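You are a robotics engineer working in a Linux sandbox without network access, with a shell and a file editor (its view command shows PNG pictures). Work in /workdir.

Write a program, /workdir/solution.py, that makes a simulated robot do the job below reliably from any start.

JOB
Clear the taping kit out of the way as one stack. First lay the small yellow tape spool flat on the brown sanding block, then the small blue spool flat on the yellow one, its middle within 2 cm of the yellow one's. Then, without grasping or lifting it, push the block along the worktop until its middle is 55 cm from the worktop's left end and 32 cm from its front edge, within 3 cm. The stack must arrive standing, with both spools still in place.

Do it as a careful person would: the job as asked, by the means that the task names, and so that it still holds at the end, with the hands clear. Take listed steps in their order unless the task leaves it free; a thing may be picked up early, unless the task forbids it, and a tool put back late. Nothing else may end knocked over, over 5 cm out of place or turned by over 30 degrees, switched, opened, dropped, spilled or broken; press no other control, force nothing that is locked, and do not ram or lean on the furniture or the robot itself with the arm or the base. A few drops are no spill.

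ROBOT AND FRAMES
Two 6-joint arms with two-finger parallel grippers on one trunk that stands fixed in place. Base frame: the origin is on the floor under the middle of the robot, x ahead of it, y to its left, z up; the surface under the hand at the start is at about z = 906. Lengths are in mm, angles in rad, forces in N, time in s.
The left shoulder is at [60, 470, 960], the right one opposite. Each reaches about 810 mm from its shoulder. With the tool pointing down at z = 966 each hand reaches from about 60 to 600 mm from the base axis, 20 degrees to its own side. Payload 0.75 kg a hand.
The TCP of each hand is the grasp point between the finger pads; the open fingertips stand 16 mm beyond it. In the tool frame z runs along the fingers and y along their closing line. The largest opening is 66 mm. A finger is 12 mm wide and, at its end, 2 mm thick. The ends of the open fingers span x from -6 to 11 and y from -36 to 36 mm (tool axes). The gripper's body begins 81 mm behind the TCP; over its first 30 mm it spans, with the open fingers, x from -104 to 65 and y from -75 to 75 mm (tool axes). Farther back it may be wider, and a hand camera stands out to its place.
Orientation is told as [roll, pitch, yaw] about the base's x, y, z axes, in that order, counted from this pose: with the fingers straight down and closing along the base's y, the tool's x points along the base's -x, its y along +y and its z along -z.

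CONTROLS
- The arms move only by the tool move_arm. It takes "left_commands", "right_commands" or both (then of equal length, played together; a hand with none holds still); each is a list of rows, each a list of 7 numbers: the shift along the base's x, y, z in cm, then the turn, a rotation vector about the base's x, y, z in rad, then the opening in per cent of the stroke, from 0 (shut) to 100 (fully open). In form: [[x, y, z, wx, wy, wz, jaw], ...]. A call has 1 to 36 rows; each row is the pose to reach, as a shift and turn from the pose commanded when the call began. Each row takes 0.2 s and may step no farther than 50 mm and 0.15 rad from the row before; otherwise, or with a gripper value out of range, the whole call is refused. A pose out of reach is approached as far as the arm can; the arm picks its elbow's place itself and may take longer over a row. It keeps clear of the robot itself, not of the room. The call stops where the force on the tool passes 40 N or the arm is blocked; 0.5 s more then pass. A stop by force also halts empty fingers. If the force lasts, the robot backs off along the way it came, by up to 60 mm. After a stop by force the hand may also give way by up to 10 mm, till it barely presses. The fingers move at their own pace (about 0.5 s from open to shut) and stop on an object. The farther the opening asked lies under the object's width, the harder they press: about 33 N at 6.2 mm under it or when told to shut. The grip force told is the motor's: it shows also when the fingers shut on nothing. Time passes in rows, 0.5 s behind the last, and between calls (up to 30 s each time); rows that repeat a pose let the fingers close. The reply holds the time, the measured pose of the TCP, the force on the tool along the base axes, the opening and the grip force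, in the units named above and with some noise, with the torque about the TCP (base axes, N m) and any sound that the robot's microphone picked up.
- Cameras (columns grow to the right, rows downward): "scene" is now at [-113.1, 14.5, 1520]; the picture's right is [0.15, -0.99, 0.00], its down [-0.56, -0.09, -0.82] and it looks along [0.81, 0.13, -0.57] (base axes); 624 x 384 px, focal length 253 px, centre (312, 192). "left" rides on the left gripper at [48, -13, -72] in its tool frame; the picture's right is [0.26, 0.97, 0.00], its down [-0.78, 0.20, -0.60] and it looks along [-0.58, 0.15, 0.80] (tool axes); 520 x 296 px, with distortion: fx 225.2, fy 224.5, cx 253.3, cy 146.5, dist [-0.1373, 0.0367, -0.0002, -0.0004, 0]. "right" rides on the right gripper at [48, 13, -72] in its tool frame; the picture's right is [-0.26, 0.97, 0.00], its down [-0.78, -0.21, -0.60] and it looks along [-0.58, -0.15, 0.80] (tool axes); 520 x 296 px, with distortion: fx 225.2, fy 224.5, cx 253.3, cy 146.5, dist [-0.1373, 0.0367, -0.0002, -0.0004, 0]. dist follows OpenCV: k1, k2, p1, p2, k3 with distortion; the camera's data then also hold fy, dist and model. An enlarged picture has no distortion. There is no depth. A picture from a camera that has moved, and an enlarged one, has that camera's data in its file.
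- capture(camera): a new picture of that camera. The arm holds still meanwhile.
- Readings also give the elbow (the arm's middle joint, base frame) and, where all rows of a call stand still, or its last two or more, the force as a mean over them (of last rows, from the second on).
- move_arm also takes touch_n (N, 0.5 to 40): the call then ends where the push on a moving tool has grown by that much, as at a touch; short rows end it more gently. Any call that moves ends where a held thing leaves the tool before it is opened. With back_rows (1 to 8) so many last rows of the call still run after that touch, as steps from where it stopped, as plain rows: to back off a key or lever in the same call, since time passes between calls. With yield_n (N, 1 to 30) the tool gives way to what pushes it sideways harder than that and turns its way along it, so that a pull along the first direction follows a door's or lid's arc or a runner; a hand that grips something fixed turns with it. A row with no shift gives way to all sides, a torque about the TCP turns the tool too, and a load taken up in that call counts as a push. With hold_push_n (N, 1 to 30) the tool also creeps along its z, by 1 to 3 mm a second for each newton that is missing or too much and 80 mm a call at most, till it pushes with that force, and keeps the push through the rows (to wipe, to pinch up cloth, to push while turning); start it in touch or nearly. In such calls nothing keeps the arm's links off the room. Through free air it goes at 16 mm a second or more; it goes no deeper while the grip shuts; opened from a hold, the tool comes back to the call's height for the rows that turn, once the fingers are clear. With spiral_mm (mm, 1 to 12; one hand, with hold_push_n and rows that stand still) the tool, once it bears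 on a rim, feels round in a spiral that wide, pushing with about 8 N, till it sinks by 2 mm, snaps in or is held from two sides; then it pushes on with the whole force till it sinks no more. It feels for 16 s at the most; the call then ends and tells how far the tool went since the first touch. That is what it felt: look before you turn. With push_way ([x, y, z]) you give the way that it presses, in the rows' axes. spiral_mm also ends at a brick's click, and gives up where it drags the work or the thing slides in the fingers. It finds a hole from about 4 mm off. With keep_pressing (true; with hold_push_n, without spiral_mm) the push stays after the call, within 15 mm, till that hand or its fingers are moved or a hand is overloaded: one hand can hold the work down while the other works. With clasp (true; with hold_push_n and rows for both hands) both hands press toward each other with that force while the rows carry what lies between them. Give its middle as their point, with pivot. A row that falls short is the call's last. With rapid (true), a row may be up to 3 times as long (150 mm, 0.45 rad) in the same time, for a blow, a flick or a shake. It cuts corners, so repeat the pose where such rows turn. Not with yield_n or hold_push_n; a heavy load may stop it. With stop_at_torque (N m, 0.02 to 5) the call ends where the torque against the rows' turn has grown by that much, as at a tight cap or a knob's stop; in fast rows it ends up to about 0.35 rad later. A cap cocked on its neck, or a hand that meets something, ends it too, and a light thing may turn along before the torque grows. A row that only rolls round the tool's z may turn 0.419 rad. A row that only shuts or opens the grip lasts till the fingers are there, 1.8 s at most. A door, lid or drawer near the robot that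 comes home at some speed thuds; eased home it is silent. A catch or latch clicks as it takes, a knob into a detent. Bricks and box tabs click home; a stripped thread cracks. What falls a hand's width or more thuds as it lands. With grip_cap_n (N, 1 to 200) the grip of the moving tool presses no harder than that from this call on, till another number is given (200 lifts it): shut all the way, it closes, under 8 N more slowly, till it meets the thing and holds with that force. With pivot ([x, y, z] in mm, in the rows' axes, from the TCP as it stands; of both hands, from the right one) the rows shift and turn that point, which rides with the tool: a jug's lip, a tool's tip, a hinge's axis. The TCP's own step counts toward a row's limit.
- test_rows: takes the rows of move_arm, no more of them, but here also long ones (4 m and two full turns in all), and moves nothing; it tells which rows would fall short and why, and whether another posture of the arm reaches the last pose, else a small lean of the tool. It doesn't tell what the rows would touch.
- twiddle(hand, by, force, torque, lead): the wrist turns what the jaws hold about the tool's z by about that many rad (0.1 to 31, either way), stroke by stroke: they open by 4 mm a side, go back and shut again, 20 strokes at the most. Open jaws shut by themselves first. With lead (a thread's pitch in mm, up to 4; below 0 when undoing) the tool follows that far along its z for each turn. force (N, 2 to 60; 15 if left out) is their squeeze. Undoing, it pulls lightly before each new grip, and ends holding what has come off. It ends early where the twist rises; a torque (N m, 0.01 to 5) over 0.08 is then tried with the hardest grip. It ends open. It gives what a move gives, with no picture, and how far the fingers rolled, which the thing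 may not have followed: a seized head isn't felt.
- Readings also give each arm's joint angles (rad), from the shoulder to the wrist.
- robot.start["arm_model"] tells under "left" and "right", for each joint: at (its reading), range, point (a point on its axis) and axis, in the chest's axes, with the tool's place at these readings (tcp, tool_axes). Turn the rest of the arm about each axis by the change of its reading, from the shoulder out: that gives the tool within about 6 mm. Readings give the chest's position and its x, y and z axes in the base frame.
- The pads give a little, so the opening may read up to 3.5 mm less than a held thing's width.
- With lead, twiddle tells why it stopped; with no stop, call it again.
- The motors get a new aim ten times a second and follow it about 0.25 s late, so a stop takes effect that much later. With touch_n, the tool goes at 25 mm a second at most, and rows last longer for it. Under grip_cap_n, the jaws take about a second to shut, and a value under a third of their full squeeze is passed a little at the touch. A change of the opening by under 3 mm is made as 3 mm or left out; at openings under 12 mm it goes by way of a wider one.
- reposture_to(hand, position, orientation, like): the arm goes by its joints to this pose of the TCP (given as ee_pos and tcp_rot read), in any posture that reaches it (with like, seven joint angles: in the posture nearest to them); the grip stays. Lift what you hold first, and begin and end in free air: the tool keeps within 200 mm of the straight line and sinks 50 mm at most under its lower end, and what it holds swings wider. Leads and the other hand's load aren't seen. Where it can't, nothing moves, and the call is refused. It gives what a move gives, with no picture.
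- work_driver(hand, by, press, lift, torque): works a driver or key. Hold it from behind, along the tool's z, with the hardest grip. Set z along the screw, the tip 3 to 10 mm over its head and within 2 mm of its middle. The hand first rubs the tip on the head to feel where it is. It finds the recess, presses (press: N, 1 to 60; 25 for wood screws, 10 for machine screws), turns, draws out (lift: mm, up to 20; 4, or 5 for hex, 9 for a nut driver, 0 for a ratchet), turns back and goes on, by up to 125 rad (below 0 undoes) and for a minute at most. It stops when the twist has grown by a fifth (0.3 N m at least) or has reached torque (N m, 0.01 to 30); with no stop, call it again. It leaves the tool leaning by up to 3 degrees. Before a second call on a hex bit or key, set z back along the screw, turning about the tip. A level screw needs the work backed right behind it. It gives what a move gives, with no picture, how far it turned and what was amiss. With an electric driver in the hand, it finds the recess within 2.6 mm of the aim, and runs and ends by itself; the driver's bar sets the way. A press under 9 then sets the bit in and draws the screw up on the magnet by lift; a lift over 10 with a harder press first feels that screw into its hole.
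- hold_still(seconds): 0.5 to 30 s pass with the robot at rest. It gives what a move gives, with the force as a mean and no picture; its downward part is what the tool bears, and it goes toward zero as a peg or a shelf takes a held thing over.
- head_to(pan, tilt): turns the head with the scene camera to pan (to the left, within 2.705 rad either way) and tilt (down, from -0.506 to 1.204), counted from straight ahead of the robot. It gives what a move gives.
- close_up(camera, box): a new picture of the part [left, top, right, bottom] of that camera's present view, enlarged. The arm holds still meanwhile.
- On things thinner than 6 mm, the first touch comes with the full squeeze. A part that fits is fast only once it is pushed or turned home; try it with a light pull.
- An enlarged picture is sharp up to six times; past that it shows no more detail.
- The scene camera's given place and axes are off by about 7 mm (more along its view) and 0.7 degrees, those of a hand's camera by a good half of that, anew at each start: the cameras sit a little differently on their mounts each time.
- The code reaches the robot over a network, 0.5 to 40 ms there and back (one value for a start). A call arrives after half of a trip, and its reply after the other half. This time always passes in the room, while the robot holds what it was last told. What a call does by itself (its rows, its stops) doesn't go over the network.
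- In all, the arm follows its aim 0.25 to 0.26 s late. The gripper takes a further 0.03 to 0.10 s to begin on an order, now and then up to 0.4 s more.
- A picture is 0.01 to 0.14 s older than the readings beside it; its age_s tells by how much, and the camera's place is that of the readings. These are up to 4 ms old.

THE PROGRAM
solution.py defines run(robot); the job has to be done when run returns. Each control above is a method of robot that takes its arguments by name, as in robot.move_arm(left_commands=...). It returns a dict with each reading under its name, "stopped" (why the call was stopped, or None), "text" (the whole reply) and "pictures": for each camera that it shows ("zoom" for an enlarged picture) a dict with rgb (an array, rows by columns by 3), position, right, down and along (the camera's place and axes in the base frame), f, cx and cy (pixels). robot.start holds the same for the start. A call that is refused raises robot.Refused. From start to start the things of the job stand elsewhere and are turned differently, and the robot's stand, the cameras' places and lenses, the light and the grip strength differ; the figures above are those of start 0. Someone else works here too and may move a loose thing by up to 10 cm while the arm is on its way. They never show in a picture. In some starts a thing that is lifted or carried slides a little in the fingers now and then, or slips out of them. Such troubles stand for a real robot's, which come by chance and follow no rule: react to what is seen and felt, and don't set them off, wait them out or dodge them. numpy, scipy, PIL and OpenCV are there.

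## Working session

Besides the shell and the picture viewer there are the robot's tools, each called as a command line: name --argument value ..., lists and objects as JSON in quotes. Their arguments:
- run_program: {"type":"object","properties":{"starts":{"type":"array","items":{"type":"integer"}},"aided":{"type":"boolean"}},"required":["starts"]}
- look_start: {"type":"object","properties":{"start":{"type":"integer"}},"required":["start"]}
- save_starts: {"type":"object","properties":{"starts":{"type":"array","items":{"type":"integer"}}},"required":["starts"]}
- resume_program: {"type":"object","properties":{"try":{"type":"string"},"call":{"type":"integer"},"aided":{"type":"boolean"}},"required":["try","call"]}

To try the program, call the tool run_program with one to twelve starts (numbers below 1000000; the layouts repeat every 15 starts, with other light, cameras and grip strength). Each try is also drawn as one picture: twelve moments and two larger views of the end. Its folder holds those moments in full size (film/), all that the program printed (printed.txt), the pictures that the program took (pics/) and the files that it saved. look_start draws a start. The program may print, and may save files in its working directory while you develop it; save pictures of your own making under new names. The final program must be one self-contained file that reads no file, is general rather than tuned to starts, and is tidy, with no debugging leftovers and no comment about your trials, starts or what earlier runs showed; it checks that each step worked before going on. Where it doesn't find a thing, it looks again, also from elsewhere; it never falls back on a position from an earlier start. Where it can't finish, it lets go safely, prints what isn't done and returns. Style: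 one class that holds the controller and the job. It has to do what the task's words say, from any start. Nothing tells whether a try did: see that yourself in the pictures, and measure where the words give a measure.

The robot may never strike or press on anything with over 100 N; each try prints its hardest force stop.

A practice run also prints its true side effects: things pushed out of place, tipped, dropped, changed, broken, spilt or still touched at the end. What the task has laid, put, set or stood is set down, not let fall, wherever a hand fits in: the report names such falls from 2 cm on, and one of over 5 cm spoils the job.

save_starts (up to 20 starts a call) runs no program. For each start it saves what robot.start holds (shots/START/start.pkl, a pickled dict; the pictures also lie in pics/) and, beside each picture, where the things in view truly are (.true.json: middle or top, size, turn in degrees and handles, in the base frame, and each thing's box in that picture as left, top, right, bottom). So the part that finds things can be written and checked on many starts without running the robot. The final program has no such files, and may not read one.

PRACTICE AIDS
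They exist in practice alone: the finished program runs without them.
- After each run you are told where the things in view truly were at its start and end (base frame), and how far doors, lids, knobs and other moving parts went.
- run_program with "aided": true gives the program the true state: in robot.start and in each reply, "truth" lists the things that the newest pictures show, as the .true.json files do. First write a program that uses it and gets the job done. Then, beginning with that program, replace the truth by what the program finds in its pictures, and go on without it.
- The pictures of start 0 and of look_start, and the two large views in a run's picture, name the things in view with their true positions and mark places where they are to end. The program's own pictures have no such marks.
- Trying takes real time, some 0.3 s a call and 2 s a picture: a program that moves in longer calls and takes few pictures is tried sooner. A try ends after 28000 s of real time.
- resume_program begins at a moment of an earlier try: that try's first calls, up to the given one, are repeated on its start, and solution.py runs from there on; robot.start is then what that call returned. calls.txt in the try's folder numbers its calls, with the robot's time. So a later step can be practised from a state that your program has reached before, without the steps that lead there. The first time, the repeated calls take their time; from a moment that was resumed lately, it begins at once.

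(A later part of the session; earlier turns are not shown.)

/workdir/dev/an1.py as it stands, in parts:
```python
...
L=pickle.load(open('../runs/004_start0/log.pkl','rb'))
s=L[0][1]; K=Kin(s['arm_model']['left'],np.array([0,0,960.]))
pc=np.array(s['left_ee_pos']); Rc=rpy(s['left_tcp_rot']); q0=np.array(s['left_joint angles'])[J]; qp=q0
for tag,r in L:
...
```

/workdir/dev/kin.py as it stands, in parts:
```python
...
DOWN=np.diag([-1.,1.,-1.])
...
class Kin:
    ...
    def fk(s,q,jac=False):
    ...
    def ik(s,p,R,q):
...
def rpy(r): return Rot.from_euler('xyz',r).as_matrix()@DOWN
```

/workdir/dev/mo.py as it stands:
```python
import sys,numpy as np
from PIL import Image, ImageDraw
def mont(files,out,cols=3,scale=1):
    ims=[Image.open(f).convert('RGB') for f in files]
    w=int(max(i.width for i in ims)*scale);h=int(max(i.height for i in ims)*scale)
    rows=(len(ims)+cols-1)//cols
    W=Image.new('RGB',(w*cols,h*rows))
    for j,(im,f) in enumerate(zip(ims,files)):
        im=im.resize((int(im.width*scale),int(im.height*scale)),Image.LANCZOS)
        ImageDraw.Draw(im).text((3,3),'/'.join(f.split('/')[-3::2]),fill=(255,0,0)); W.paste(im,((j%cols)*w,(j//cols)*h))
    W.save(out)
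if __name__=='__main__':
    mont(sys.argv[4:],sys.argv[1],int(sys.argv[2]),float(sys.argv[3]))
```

View /workdir/dev/a.png

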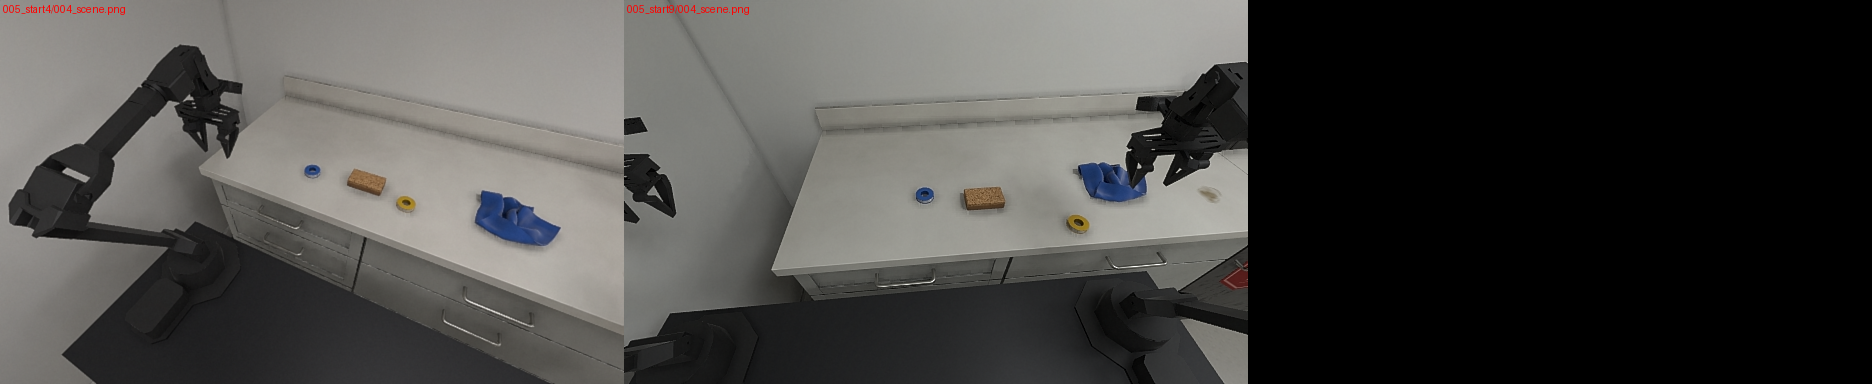

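```bash
cd /workdir; python - <<'E'
import pickle
L=pickle.load(open('runs/005_start9/log.pkl','rb'))
for k,r,x in L[-32:]:
    b=[t['centre'] for t in r.get('truth',[]) if 'block' in t['name']]
    if k=='move': print(r.get('time_s'),b[:1],'R',r['right_ee_pos'],r['right_wrist_force'])
E
cat > dev/an2.py <<'E'
import pickle,numpy as np,glob
from kin import *
import matplotlib; matplotlib.use('Agg'); import matplotlib.pyplot as plt
np.set_printoptions(precision=1,suppress=True,linewidth=200)
fig,ax=plt.subplots(2,3,figsize=(18,11)); ax=ax.ravel()
for f,col in zip(sorted(glob.glob('../runs/005_*/log.pkl')),'rgbcmk'):
    L=pickle.load(open(f,'rb')); s=L[0][1]
    K={h:Kin(s['arm_model'][h],np.array([0,0,960.])) for h in('left','right')}
    qp={h:np.array(s[h+'_joint angles'])[J] for h in K}
    for k,r,x in L:
        if k!='move': continue
        h,(pc,Rc)=x
        q=np.array(r[h+'_joint angles'])[J]; qc=K[h].ik(pc,Rc,q); dq=q-qp[h]; qp[h]=q
        p,R,Jm=K[h].fk(q,True)
        for j in range(6):
            if abs(dq[j])>0.006: ax[j].plot(abs(Jm[2,j]) if j in(1,2,4) else dq[j],(qc-q)[j]*1000,col+('^' if dq[j]>0 else 'v'),mfc='none' if h=='left' else col,ms=5)
plt.tight_layout(); plt.savefig('a.png',dpi=80)
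E
cd dev; python an2.py
```

```text
44.1 [[400.0, -200.0, 921.0]] R [384.6, -59.3, 981.7] [11.2, 13.8, -0.3]
45.0 [[400.0, -200.0, 921.0]] R [382.8, -56.4, 998.5] [-1.9, -3.8, -8.4]
45.9 [[400.0, -200.0, 921.0]] R [406.8, -75.3, 999.5] [-2.0, -1.7, -5.3]
46.8 [[400.0, -200.0, 921.0]] R [402.1, -65.5, 1007.1] [-10.6, -13.5, -2.5]
47.7 [[400.0, -200.0, 921.0]] R [394.5, -74.5, 1018.8] [13.0, 14.2, 2.1]
51.8 [[400.0, -200.0, 921.0]] R [229.0, -470.2, 1127.3] [1.5, 0.7, -9.4]
54.9 [[400.0, -200.0, 921.0]] R [377.2, -221.5, 1061.5] [-12.0, -9.2, -6.5]
55.9 [[400.0, -200.0, 921.0]] R [393.9, -207.4, 1029.3] [3.4, 2.4, 7.0]
56.8 [[400.0, -200.0, 921.0]] R [396.1, -204.6, 994.0] [2.3, 0.8, 5.7]
57.9 [[400.0, -200.0, 921.0]] R [375.3, -191.2, 1018.2] [0.2, -1.3, -8.4]
58.8 [[400.0, -200.0, 921.0]] R [405.2, -222.9, 1031.2] [-6.6, -4.2, -8.7]
59.7 [[400.0, -200.0, 921.0]] R [380.2, -226.9, 1035.0] [15.0, 9.2, 5.5]
60.9 [[400.0, -200.0, 921.0]] R [408.3, -190.3, 1023.1] [-13.1, -11.0, -7.5]
62.0 [[400.0, -200.0, 921.0]] R [390.1, -205.5, 1052.2] [4.3, 4.0, -4.1]
63.5 [[400.0, -200.0, 921.0]] R [342.0, -246.1, 1038.0] [9.7, 6.8, 5.1]
64.4 [[400.0, -200.0, 921.0]] R [360.6, -231.3, 1012.1] [-9.7, -6.0, -3.8]
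65.3 [[400.0, -200.0, 921.0]] R [376.3, -218.6, 988.5] [1.9, 1.6, 7.2]
66.4 [[479.0, -219.0, 921.0]] R [355.9, -251.1, 1018.7] [10.5, 8.7, 1.8]
67.5 [[479.0, -219.0, 921.0]] R [373.0, -216.2, 1002.4] [-8.8, -8.4, -3.5]
68.5 [[479.0, -219.0, 921.0]] R [354.3, -220.3, 1024.1] [10.3, 6.6, 0.5]
69.4 [[479.0, -219.0, 921.0]] R [386.0, -246.9, 1018.1] [-2.1, -0.1, 5.4]
70.5 [[479.0, -219.0, 921.0]] R [352.8, -241.1, 1037.7] [0.8, -0.4, -8.6]
73.2 [[479.0, -219.0, 921.0]] R [232.8, -469.4, 1127.8] [1.6, 0.2, -9.2]Traceback (most recent call last):
  File "/workdir/dev/an2.py", line 3, in <module>
    import matplotlib; matplotlib.use('Agg'); import matplotlib.pyplot as plt
    ^^^^^^^^^^^^^^^^^
ModuleNotFoundError: No module named 'matplotlib'
```

```bash
cd /workdir; cat > dev/an2.py <<'E'
import pickle,numpy as np,glob
from kin import *
np.set_printoptions(precision=1,suppress=True,linewidth=200)
D=[]
for i,f in enumerate(sorted(glob.glob('../runs/005_*/log.pkl'))):
    L=pickle.load(open(f,'rb')); s=L[0][1]
    K={h:Kin(s['arm_model'][h],np.array([0,0,960.])) for h in('left','right')}
    qp={h:np.array(s[h+'_joint angles'])[J] for h in K}
    for k,r,x in L:
        if k!='move': continue
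        h,(pc,Rc)=x
        q=np.array(r[h+'_joint angles'])[J]; qc=K[h].ik(pc,Rc,q); dq=q-qp[h]; qp[h]=q
        p,R,Jm=K[h].fk(q,True)
        wrist=p-200*R[:,2]; sh=np.array([60,470 if h=='left' else -470,960]); el=np.array(r[h+'_elbow'])
        u=(p-sh)*[1,1,0]; u/=np.linalg.norm(u)
        g=wrist+80*R[:,2]
        lev=[0,(g-sh)@u,(g-el)@u,0,(g-wrist)@u,0]
        D.append((i,h=='left',dq,qc-q,lev))
for j in range(6):
    for sg in(1,-1):
        S=[d for d in D if d[2][j]*sg>0.01]
        if not S: continue
        y=np.array([d[3][j] for d in S])*1000; x=np.array([d[4][j] for d in S]); A=np.c_[np.ones(len(x)),(x-x.mean())/100]
        c=np.linalg.lstsq(A,y,rcond=None)[0]; res=y-A@c
        print(j,sg,len(S),'mean lev',x.mean().round(),'coef',c,'sd',res.std().round(1),'per arm',np.array([np.mean([e for e,d in zip(res,S) if d[0]==i and d[1]==l] or [np.nan]) for i in range(6) for l in(1,0)]))
E
cd dev; python an2.py
```

```text
0 1 124 mean lev 0.0 coef [7. 0.] sd 6.5 per arm [-0.   7.3  7.3  5.1  4.8 -9.6 -1.7  6.8 -0.4 -4.9 -3.4 -2.8]
0 -1 119 mean lev 0.0 coef [3.4 0. ] sd 10.3 per arm [ -0.3   8.5  11.5   4.4   2.  -16.2  -3.2  11.8  -2.   -9.3  -7.6  -2.5]
1 1 156 mean lev 433.0 coef [14.4 -1.8] sd 6.0 per arm [ 1.7  1.8  5.4  2.  -2.8 -6.  -0.1  3.5  0.9 -4.9 -9.3 -1.6]
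1 -1 158 mean lev 348.0 coef [-19.4  -7.2] sd 6.9 per arm [-0.6  1.3 -1.2  0.3  0.7 -1.6  2.5 -1.8 -0.5 -6.8 -2.7  2.4]
2 1 156 mean lev 314.0 coef [  4.5 -13. ] sd 10.9 per arm [-4.4 11.1 13.6 -0.1  6.3  1.2 -6.4 10.3 -8.3 -3.  -1.3 -0.4]
2 -1 162 mean lev 320.0 coef [-19.5 -25. ] sd 14.4 per arm [ -7.9  15.8   5.   -1.4   9.5   2.3  -6.8  11.8 -13.3  -3.9   8.    2.3]
3 1 52 mean lev 0.0 coef [-10.2   0. ] sd 14.5 per arm [ -0.7 -18.1 -15.2  -8.8  -8.5  26.1   3.3 -20.2  -1.3  10.4   9.8   8.2]
3 -1 57 mean lev 0.0 coef [-12.9   0. ] sd 14.9 per arm [ -2.2 -21.9 -20.6 -11.4 -13.8  27.   -1.  -19.   -0.9   8.6   6.7  10.1]
4 1 180 mean lev 20.0 coef [1.5 9.8] sd 11.6 per arm [  7.1 -17.  -13.6  -3.3  -5.    3.5   8.1 -14.5   9.4   5.7   3.4   1.6]
4 -1 170 mean lev 26.0 coef [-7.2 -0.1] sd 11.3 per arm [  7.5 -17.  -14.4   0.9  -8.2   4.1   6.4 -17.3   7.6   9.5   7.4   0.4]
5 1 113 mean lev 0.0 coef [9.8 0. ] sd 13.0 per arm [  1.3  17.3  10.3   8.7   6.8 -16.7  -3.8  11.7  -1.2  -4.6  -2.5  -7.9]
5 -1 98 mean lev 0.0 coef [7.4 0. ] sd 13.0 per arm [ -1.5  15.3  11.5   2.8   6.4 -21.9  -5.4  19.5  -3.1 -10.2  -7.5  -5.6]
```

```bash
cd /workdir; cat > dev/an3.py <<'E'
import pickle,numpy as np,glob
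from kin import *
np.set_printoptions(precision=1,suppress=True,linewidth=200)
for i,f in enumerate(sorted(glob.glob('../runs/005_*/log.pkl'))):
    L=pickle.load(open(f,'rb')); s=L[0][1]
    K={h:Kin(s['arm_model'][h],np.array([0,0,960.])) for h in('left','right')}
    print(f,s['left_tcp_rot'],s['right_tcp_rot'])
    n=0
    for k,r,x in L:
        if k!='move': continue
        h,(pc,Rc)=x
        q=np.array(r[h+'_joint angles'])[J]; qc=K[h].ik(pc,Rc,q)
        R=rpy(r[h+'_tcp_rot']); p,Rf=K[h].fk(q)
        n+=1
        if (i==1 and n<30) or abs(pc[0]-230)<1: print('  ',h,pc,'perr',np.array(r[h+'_ee_pos'])-pc,'rerr',Rot.from_matrix(Rc.T@R).as_rotvec()*1000,'fk',p-r[h+'_ee_pos'],Rot.from_matrix(Rf.T@R).as_rotvec()*1000,'dq',(qc-q)*1000)
E
cd dev; python an3.py | cut -c1-190
```

```text
../runs/005_start0/log.pkl [0.005, 0.009, 0.0] [-0.012, 0.007, 0.002]
   left [ 230.  470. 1130.] perr [3.9 0.5 3.6] rerr [ 9.  2. -2.] fk [ 0.  -0.1  0.3] [ 0.3  1.4 -0.9] dq [ 12.1 -16.6  23.6  -9.1  -7.7   8.4]
   right [ 230. -470. 1130.] perr [2.5 0.  6.8] rerr [-16.   2.   0.] fk [-0.2  0.2 -0.2] [-0.8  0.6 -0.8] dq [ 16.6 -14.7  31.6 -16.  -18.6  10.9]
   left [ 230.  470. 1130.] perr [ 1.4 -0.6 -1.2] rerr [ 9. 10.  5.] fk [ 0.2 -0.1  0.2] [-0.8 -0.5 -0.2] dq [  7.1 -10.6   2.6 -10.1  -2.7   9.4]
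   right [ 230. -470. 1130.] perr [ 0.2 -0.1  4.4] rerr [-24.   10.1  -6.9] fk [ 0.1 -0.  -0.3] [ 1.2 -1.8  0.3] dq [ 29.6 -12.7  21.6 -26.  -21.6  28.9]
   left [ 230.  470. 1130.] perr [ 1.7 -0.2 -0.4] rerr [12.   9.   0.9] fk [ 0.2 -0.   0.2] [0.4 1.5 0.2] dq [ 12.1 -10.6   5.6 -12.1  -2.7   9.4]
   left [ 230.  470. 1130.] perr [ 1.9 -1.  -1.4] rerr [ 9. 11.  5.] fk [-0.1 -0.   0.4] [-0.7  1.4  0.8] dq [  5.1 -10.6   2.6 -10.1  -1.7   6.4]
../runs/005_start1/log.pkl [0.014, 0.007, -0.002] [-0.007, 0.007, 0.002]
   left [ 230.  470. 1130.] perr [1.  1.7 8.3] rerr [17.  5. -4.] fk [ 0.3  0.2 -0.4] [ 0.7 -2.2  0.4] dq [ 29.9 -16.5  37.4 -17.  -28.5  20.1]
   right [ 230. -470. 1130.] perr [4.1 0.9 5.3] rerr [-7.  5. -2.] fk [ 0.  -0.1 -0.3] [-0.4 -0.5 -0.6] dq [  3.1 -21.3  30.4  -6.9 -14.6   2.4]
   right [ 285.6 -236.1 1048.9] perr [-2.3 -5.9  0.6] rerr [-16.3   6.9   7.5] fk [0.2 0.  0.4] [-1.3  0.7 -0.2] dq [ 18.5  14.7 -11.2 -16.9 -10.   13.3]
   right [ 298.8 -222.5 1010.6] perr [-0.8 -2.   5.6] rerr [-15.5  -8.    4.3] fk [-0.2 -0.2 -0.2] [-1.4 -1.4 -0. ] dq [ 11.5  14.6   2.1 -15.9 -10.2  11.3]
   right [ 301.2 -220.   975.7] perr [-1.8 -2.5  6.1] rerr [-13.5  -8.    4.4] fk [ 0.  -0.5 -1. ] [ 0.9 -3.4 -2.2] dq [ 11.5  18.3  -3.6 -16.9 -10.2  11.3]
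   right [ 299.4 -199.9  992.8] perr [-3.  -4.   1.5] rerr [-14.    2.    0.4] fk [ 0.3 -0.3 -0.4] [-1.3 -0.9 -0.2] dq [ 10.1  15.2 -13.8 -14.6  -3.9  14.2]
   right [ 321.2 -231.9 1006.7] perr [-2.7 -1.5 -9.7] rerr [-14.   36.    0.7] fk [-0.1 -0.1  0.4] [-0.5  1.7 -0.9] dq [  4.5 -18.2  -8.9 -11.9  -8.2   6.6]
   right [ 315.1 -227.  1013. ] perr [-1.2 -2.4 -9.6] rerr [-16.   36.    0.7] fk [ 0.3 -0.3 -0.2] [-1.3  0.4 -0.6] dq [ 11.5 -20.6  -8.  -14.3  -7.8  14.3]
   right [ 275.1 -209.8 1012.5] perr [ 1.5  0.1 -2.8] rerr [-11.8  21.    2.5] fk [ 0.   0.1 -0.1] [ 0.2 -1.2  1.2] dq [ 11.8 -18.7  11.8 -15.3 -14.3  14.5]
   right [ 296.  -225.3 1050.4] perr [-0.9  1.1 -8.1] rerr [-10.   32.    0.6] fk [-0.  -0.5 -0.1] [-0.3 -1.5 -1.2] dq [  2.5 -22.9  -0.8  -9.9  -9.9   2.3]
   right [ 252.6 -270.3 1027.9] perr [1.  1.7 2.4] rerr [-13.8  16.    0.5] fk [-0.  -0.3 -0.3] [-0.8 -2.2 -0.5] dq [ 12.5 -16.5  22.9 -22.9 -24.9  23.3]
   right [ 275.  -247.1 1000. ] perr [-1.5 -1.2  6.5] rerr [-12.2  -8.   -2.3] fk [-0.2 -0.   0.1] [-0.2 -0.2  1. ] dq [  9.5  18.3   6.9 -22.9 -17.8  27.3]
   right [ 286.7 -235.   969.3] perr [-1.2 -1.5  7.3] rerr [-12.2  -8.   -2.3] fk [-0.2 -0.2 -0.2] [-0.1 -1.2  0.4] dq [ 11.5  21.4   5.5 -27.9 -20.4  34.3]
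   right [ 266.5 -232.6  990.1] perr [-2.2 -3.9 -7.4] rerr [-9.8 27.   0.5] fk [ 0.1 -0.3 -0.2] [ 0.1 -0.2 -0.8] dq [ 15.3  -6.6 -12.8 -27.2  -6.4  31.4]
   right [ 272.7 -265.4  995.1] perr [-0.3  1.1  0.2] rerr [-11.2   9.   -2.2] fk [-0.4  0.4 -0. ] [ 1.3 -1.3  1.8] dq [  4.2  -8.    9.3 -18.8 -12.9  20.8]
   right [ 260.2 -258.9 1012.5] perr [-2.  -3.8 -5.6] rerr [-11.8  25.    0.5] fk [-0.1  0.4 -0.1] [ 1.8 -1.3  0.4] dq [ 17.9  -5.2  -7.4 -28.7 -13.8  34.3]
   right [ 264.1 -247.8 1024. ] perr [-2.5 -3.9  0.4] rerr [-12.8   2.   -1.4] fk [ 0.  -0.1  0.1] [-1.5  0.4 -1.2] dq [ 15.4  16.1  -8.9 -23.9  -8.3  28.6]
   right [ 261.7 -260.9 1035.1] perr [-2.4 -1.5 -7.1] rerr [-11.8  25.    0.5] fk [-0.2 -0.2  0.1] [ 0.9 -0.3  0.1] dq [  9.5  -7.5 -10.8 -20.9  -7.3  20.3]
   right [ 230. -470. 1130.] perr [-3.2 -0.3  1.2] rerr [-19.   -6.9  -7.1] fk [-0.   0.3  0.1] [0.8 1.  0.4] dq [ 24.1  13.7  -3.6 -20.9  -2.6  25.4]
   left [ 382.8  130.2 1048.9] perr [-1.6  6.4  5.8] rerr [20.4  5.9 -6.1] fk [0.3 0.3 0.6] [1.1 1.7 2. ] dq [ 17.   16.8  -3.2 -21.  -18.1   9.2]
   left [ 395.8  116.5 1010.6] perr [-1.   3.7 12.3] rerr [20.7 -6.  -3. ] fk [0.1 0.4 0.1] [ 1.1 -1.3  0.8] dq [ 13.   17.7  13.6 -21.  -26.9  11.2]
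   left [398.2 114.  975.7] perr [-1.6  3.9 11. ] rerr [20.7 -6.  -3. ] fk [ 0.1  0.3 -0.3] [ 1.4 -0.3  0.1] dq [ 12.   23.4  -1.6 -21.  -16.3  13.2]
   left [ 418.9  127.8 1012.6] perr [-3.7  3.8  2.1] rerr [20.9  6.  -1.1] fk [0.2 0.3 0. ] [ 0.7  0.8 -0.1] dq [  9.6  16.5 -18.9 -20.9  -4.   10.5]
   left [ 384.7   99.5 1034. ] perr [-1.7  4.6 -2.2] rerr [23.2 17.   1.8] fk [-0.2 -0.6  0.1] [-0.3  1.8  0.4] dq [ 12.8   6.1 -15.9 -25.1  -4.7  14.9]
   left [ 396.6   97.3 1016.7] perr [-3.8  3.9  4. ] rerr [21.   9.  -0.1] fk [-0.   0.1  0.1] [ 0.4 -0.9 -0.1] dq [  8.2  14.5  -9.1 -21.6 -14.9   9.4]
   left [ 409.6  122.2 1031.4] perr [ -0.4  -0.4 -11.3] rerr [20.9 28.  -1.3] fk [ 0.1 -0.3  0.1] [ 0.5  0.2 -0.5] dq [  6.6 -22.2  -0.9 -20.1  -5.5   6.8]
   left [ 393.1  119.4 1050.4] perr [  0.4   2.6 -15.3] rerr [23.  44.  -0.5] fk [0.4 0.1 0. ] [-0.2 -0.2 -0.6] dq [ 15.  -25.6  -8.8 -24.  -10.1  15.2]
   left [ 350.   164.7 1027.9] perr [ 0.2  1.4 -1.2] rerr [18.7 31.  -4.8] fk [-0.   0.1 -0.1] [-0.4  0.9 -0.8] dq [ 15.  -13.3  19.8 -33.  -37.   30.1]
   left [ 372.3  141.3 1000. ] perr [-5.2  6.6  4.7] rerr [21.6 10.9 -4.6] fk [ 0.1 -0.1  0.6] [-0.5  1.1 -0. ] dq [ 15.   25.7 -10.  -40.  -26.2  36.1]
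   left [ 230.  470. 1130.] perr [3.1 0.1 4.8] rerr [26.  16.1  3.8] fk [-0.3  0.1 -0.1] [0.8 0.2 0.6] dq [ 29.9 -23.5  30.4 -26.  -23.5  25.1]
   right [ 230. -470. 1130.] perr [-0.6 -1.2 -1.3] rerr [-19.   12.   -2.9] fk [ 0.  0. -0.] [-0.5 -1.  -0.1] dq [ 28.1  -5.3  -1.6 -18.9  -6.6  25.4]
   left [ 230.  470. 1130.] perr [3.2 0.4 4.9] rerr [26.  12.1  3.8] fk [ 0.2  0.  -0.2] [ 0.8 -0.8  1.7] dq [ 30.9 -23.5  30.4 -26.  -20.5  25.1]
   right [ 230. -470. 1130.] perr [ 1.1  1.2 -4.1] rerr [-19.   16.   -1.8] fk [-0.   0.   0.1] [-0.6  0.7 -1.3] dq [ 14.1  -9.3  -8.6 -18.9   2.4   9.4]
../runs/005_start10/log.pkl [0.005, 0.007, -0.002] [0.019, 0.03, -0.002]
   left [ 230.  470. 1130.] perr [ 3.7 -1.1  3. ] rerr [ 9. -4.  2.] fk [-0.1 -0.  -0.1] [ 0.4 -1.7 -1.8] dq [  3.4 -12.5  17.5  -9.   -2.7   4.6]
   right [ 230. -470. 1130.] perr [ 2.3 -1.4  3.7] rerr [ 5. -7. -2.] fk [-0.1  0.1  0.1] [-1.7 -1.8  0.1] dq [-0.3 -7.4 17.5  7.1 -4.8  3.9]
   right [ 230. -470. 1130.] perr [ 2.9  3.  -1.1] rerr [ 5. 11. -5.] fk [-0.1  0.1 -0.4] [-0.   0.3 -0.3] dq [-23.3 -14.4   3.5   5.1   0.2 -17.1]
   left [ 230.  470. 1130.] perr [-2.4 -3.7  3.6] rerr [18.  -8.9  9.1] fk [0.2 0.2 0. ] [ 1.9 -0.6  0.8] dq [ -1.6   8.5   7.5 -17.   -7.7   1.6]
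   right [ 230. -470. 1130.] perr [-0.6  2.2 -0.5] rerr [ 5.  7. -9.] fk [ 0.1 -0.3  0.2] [-1.8  0.3 -1.9] dq [-19.3  -2.4   0.5   7.1  -4.8 -10.1]
   left [ 230.  470. 1130.] perr [ 0.5 -0.9 -0.1] rerr [19.  10.   4.9] fk [ 0.  -0.1 -0.5] [-1.3 -3.3  0.6] dq [ 17.4  -9.5   3.5 -21.   -7.7  15.6]
   right [ 230. -470. 1130.] perr [1.2 1.8 0.3] rerr [ 9.  3. -7.] fk [-0.5  0.3 -0.2] [-0.7 -1.6  2.2] dq [-23.3  -5.4   3.5  10.1  -2.8 -11.1]
../runs/005_start12/log.pkl [0.004, 0.01, -0.002] [-0.01, 0.005, 0.002]
   left [ 230.  470. 1130.] perr [6.  0.9 1.9] rerr [ 2. -7.  2.] fk [-0.3 -0.1  0. ] [ 0.1 -1.5  0.2] dq [  7.  -16.4  16.5  -2.    5.3   8.3]
   right [ 230. -470. 1130.] perr [ 2.2 -0.9  7.6] rerr [-21.    5.    2.1] fk [ 0.3  0.4 -0.2] [ 1.  -2.2  1.4] dq [ 27.9 -19.6  37.5 -22.9 -25.5  20.1]
   left [ 230.  470. 1130.] perr [-0.2 -0.7 -0.8] rerr [9. 9. 3.] fk [-0.3 -0.2 -0.2] [ 0.3 -0.5 -0.9] dq [ 5.  -3.4 -1.5 -9.  -4.7  6.3]
   right [ 230. -470. 1130.] perr [2.8 0.  3.7] rerr [-23.   12.   -3.9] fk [ 0.4  0.1 -0.4] [ 0.2 -1.1  0.5] dq [ 25.9 -21.6  24.5 -23.9 -16.5  23.1]
   left [ 230.  470. 1130.] perr [-2.1 -2.   0. ] rerr [ 12.  -12.    2.1] fk [-0.1 -0.4 -0.1] [-1.4 -1.5 -1.3] dq [  2.   13.6  -8.5 -14.    5.3   1.3]
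   left [ 230.  470. 1130.] perr [ 0.5  0.  -0.4] rerr [10.  9. -2.] fk [ 0.1 -0.2 -0.1] [ 0.3 -0.5 -1.2] dq [ 10.   -7.4   2.5 -10.   -4.7   6.3]
../runs/005_start4/log.pkl [0.003, 0.007, 0.0] [0.0, 0.007, -0.003]
   left [ 230.  470. 1130.] perr [ 1.7 -1.3  0.2] rerr [ 5. 11. -0.] fk [-0.1  0.  -0.1] [ 0.3 -0.6 -0.6] dq [ -2.  -12.5   7.7  -4.9  -6.8  -2.9]
   right [ 230. -470. 1130.] perr [3.6 0.6 0.1] rerr [-2. 10.  4.] fk [ 0.   0.1 -0.1] [-0.1  0.4  0.8] dq [ -1.7 -17.4  10.4  -2.   -2.5  -5.5]
   left [ 230.  470. 1130.] perr [ 2.2 -0.8 -2.2] rerr [ 9.  19.   2.9] fk [-0.1 -0.1  0.2] [0.3 0.5 1.2] dq [  5.  -16.5   2.7  -8.9  -4.8   4.1]
   right [ 230. -470. 1130.] perr [ 2.3  1.8 -1.9] rerr [ 2.  7. -5.] fk [-0.  -0.2 -0.2] [0.1 0.4 0.7] dq [-11.7  -9.4  -1.6   2.    4.5  -5.5]
   left [ 230.  470. 1130.] perr [ 3.3 -0.6 -3.8] rerr [10.  14.   2.9] fk [0.1 0.3 0. ] [ 0.3 -0.5 -0. ] dq [  9.  -16.5  -3.3  -9.9   5.2   9.1]
   left [ 230.  470. 1130.] perr [ 0.7 -0.5 -0.5] rerr [5. 5. 2.] fk [-0.1  0.1 -0.2] [ 0.2 -1.5 -0.6] dq [ 2.9 -5.5  0.7 -4.9 -1.8  4.1]
../runs/005_start9/log.pkl [0.0, 0.011, -0.001] [0.001, 0.009, 0.0]
   left [ 230.  470. 1130.] perr [ 2.8 -0.1  4.2] rerr [-2. -4. -2.] fk [ 0.1 -0.   0.2] [-0.2  0.6 -0.6] dq [ -2.8 -10.4  21.6   1.9  -6.7  -3.6]
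   right [ 230. -470. 1130.] perr [ 3.5 -2.3  0.4] rerr [ 0. -4.  0.] fk [0.  0.2 0.1] [-0.1 -0.8 -0.8] dq [11.9 -9.5  7.5  0.1  5.3 11.2]
   right [ 230. -470. 1130.] perr [-2.5  1.8 -1. ] rerr [ -0. -10.  -5.] fk [-0.4 -0.1  0.3] [-0.1 -0.7 -0.8] dq [-10.1  15.5 -11.5   0.1   5.3  -5.8]
   left [ 230.  470. 1130.] perr [ 2.3 -1.6  0.7] rerr [2. 5. 5.] fk [0.  0.  0.3] [0.  1.6 0.2] dq [ -6.8 -10.4   9.6  -2.1  -2.7  -2.6]
   right [ 230. -470. 1130.] perr [-1.  -0.2 -2.7] rerr [-4. 11. -3.] fk [ 0.1  0.3 -0.2] [-1.1 -1.7  1.1] dq [ 2.9 -2.5 -8.5 -2.9 -1.7  6.2]
   right [ 230. -470. 1130.] perr [ 2.8  0.6 -2.2] rerr [-4. 11. -3.] fk [-0.2 -0.4  0.2] [-1.2  1.3  0.1] dq [  1.9 -12.5   0.5  -2.9   2.3   4.2]
```

```bash
cd /workdir; cat > dev/an2.py <<'E'
import pickle,numpy as np,glob
from kin import *
np.set_printoptions(precision=1,suppress=True,linewidth=200)
rows=[];ys=[];meta=[]
NA=12; NP=NA*6+6*4
init=[]
for i,f in enumerate(sorted(glob.glob('../runs/005_*/log.pkl'))):
    L=pickle.load(open(f,'rb')); s=L[0][1]
    K={h:Kin(s['arm_model'][h],np.array([0,0,960.])) for h in('left','right')}
    qp={h:np.array(s[h+'_joint angles'])[J] for h in K}
    for h in K: init.append(Rot.from_matrix(DOWN.T@rpy(s[h+'_tcp_rot'])).as_rotvec()*1000)
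    for k,r,x in L:
        if k!='move': continue
        h,(pc,Rc)=x; a=i*2+(h=='right')
        q=np.array(r[h+'_joint angles'])[J]; qc=K[h].ik(pc,Rc,q); dq=q-qp[h]; qp[h]=q
        p,R,Jm=K[h].fk(q,True)
        wrist=p-200*R[:,2]; sh=np.array([60,470 if h=='left' else -470,960]); el=np.array(r[h+'_elbow'])
        u=(p-sh)*[1,1,0]; u/=np.linalg.norm(u)
        g=wrist+80*R[:,2]
        lev=np.array([(p-sh)@u,(0.6*g+0.4*el-sh)@u,(g-el)@u,0,(g-wrist)@u,0])/100
        Ji=np.linalg.inv(Jm); B=np.c_[Ji[:,:3]*1000,Ji[:,3:]@R]
        for j in range(6):
            if abs(dq[j])<0.01: continue
            row=np.zeros(NP); row[a*6:a*6+6]=-B[j]; sg=np.sign(dq[j])
            row[NA*6+j*4:NA*6+j*4+4]=[1*(j in(1,2,4)),lev[j]*(j in(1,2,4)),sg,sg*lev[j]*(j in(1,2,4))]
            rows.append(row); ys.append((qc-q)[j]*1000); meta.append((j,a,sg,abs(dq[j]),lev[j]))
A=np.array(rows);y=np.array(ys);M=np.array(meta)
reg=np.diag(np.r_[np.tile([3,3,3,.01,.01,.01],NA),np.ones(24)*.01])
c=np.linalg.lstsq(np.vstack([A,reg]),np.r_[y,np.zeros(NP)],rcond=None)[0]
res=y-A@c
for a in range(NA): print(c[a*6:a*6+6],init[a],'shoulder w res',np.mean((res*M[:,2])[(M[:,0]==1)&(M[:,1]==a)]).round(1),'elbow',np.mean((res*M[:,2])[(M[:,0]==2)&(M[:,1]==a)]).round(1))
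for j in range(6):
    m=M[:,0]==j
    print(j,c[NA*6+j*4:NA*6+j*4+4],'sd',res[m].std().round(1),'lev',M[m,4].min().round(1),M[m,4].max().round(1),'by move size',[np.mean((res*M[:,2])[m&(M[:,3]>lo)&(M[:,3]<=hi)]).round(1) for lo,hi in((0,.03),(.03,.1),(.1,.3),(.3,9))])
E
cd dev; python an2.py 2>/dev/null
```

```text
[ -0.8   0.    0.6   8.4 -14.   -0.3] [-5.  9.  0.] shoulder w res 1.2 elbow 1.0
[ -0.8  -1.1   5.2 -19.7  -9.9   1.7] [12.  7. -2.] shoulder w res -0.3 elbow -1.4
[-0.6  1.8  5.5 22.4 -9.5 -2.6] [-14.   7.   2.] shoulder w res 2.3 elbow 1.0
[ -0.6  -1.1   1.5 -12.7 -11.1   1.7] [ 7.  7. -2.] shoulder w res 0.6 elbow 0.0
[ -0.4  -0.3   2.4  14.8 -11.7   0.3] [-5.  7.  2.] shoulder w res -1.5 elbow -0.2
[ -0.1   0.9   0.8   9.9 -12.4  -0.3] [-19.   30.    2.3] shoulder w res -1.7 elbow -1.0
[ -0.6   0.3  -0.2   6.1 -13.3  -3.9] [-4. 10.  2.] shoulder w res -1.2 elbow -0.1
[ -0.5  -1.2   5.2 -23.   -9.5   0.7] [10.  5. -2.] shoulder w res 2.1 elbow -1.6
[ -0.6   0.7  -0.4   5.7 -12.8  -1. ] [-3.  7.  0.] shoulder w res 1.0 elbow 2.1
[  0.4   0.2  -1.2   0.3 -12.3  -1.4] [-0.  7.  3.] shoulder w res 2.6 elbow 1.2
[  0.6  -0.8   1.4   1.7 -16.9   1.3] [-0. 11.  1.] shoulder w res -1.6 elbow -4.9
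[ -0.1  -0.9  -0.1   0.7 -12.7   3.8] [-1.  9.  0.] shoulder w res -1.5 elbow -0.4
0 [ 0.  -0.   3.5 -0. ] sd 4.2 lev 1.6 6.5 by move size [np.float64(-1.4), np.float64(0.0), np.float64(1.8), np.float64(1.1)]
1 [ 1.2 -5.9 11.9  2.6] sd 5.0 lev -0.4 4.6 by move size [np.float64(-2.0), np.float64(0.1), np.float64(0.2), np.float64(1.1)]
2 [ 16.3  -3.5 -22.4  10.2] sd 6.8 lev 2.8 3.4 by move size [np.float64(-1.8), np.float64(0.1), np.float64(0.3), np.float64(0.9)]
3 [-0.  -0.   2.9 -0. ] sd 3.7 lev 0.0 0.0 by move size [np.float64(-0.9), np.float64(1.5), np.float64(3.6), np.float64(nan)]
4 [-14.4  -6.4   4.4   2.6] sd 4.8 lev -0.0 0.4 by move size [np.float64(-1.6), np.float64(-0.4), np.float64(0.7), np.float64(1.0)]
5 [ 0.  -0.   3.2 -0. ] sd 5.2 lev 0.0 0.0 by move size [np.float64(-2.3), np.float64(0.9), np.float64(3.6), np.float64(3.5)]
```

```bash
cd /workdir; python dev/mo.py dev/a.png 4 0.9 $(ls runs/005_start10/pics/*left.png | sed -n '2p;4p;6p;8p;10p;12p;14p;16p') $(ls runs/005_start10/pics/*right.png | sed -n '2p;4p;6p;8p;10p;12p')  $(ls runs/005_start4/pics/*left.png | sed -n '4p;16p')
```

```text
(no output)
```

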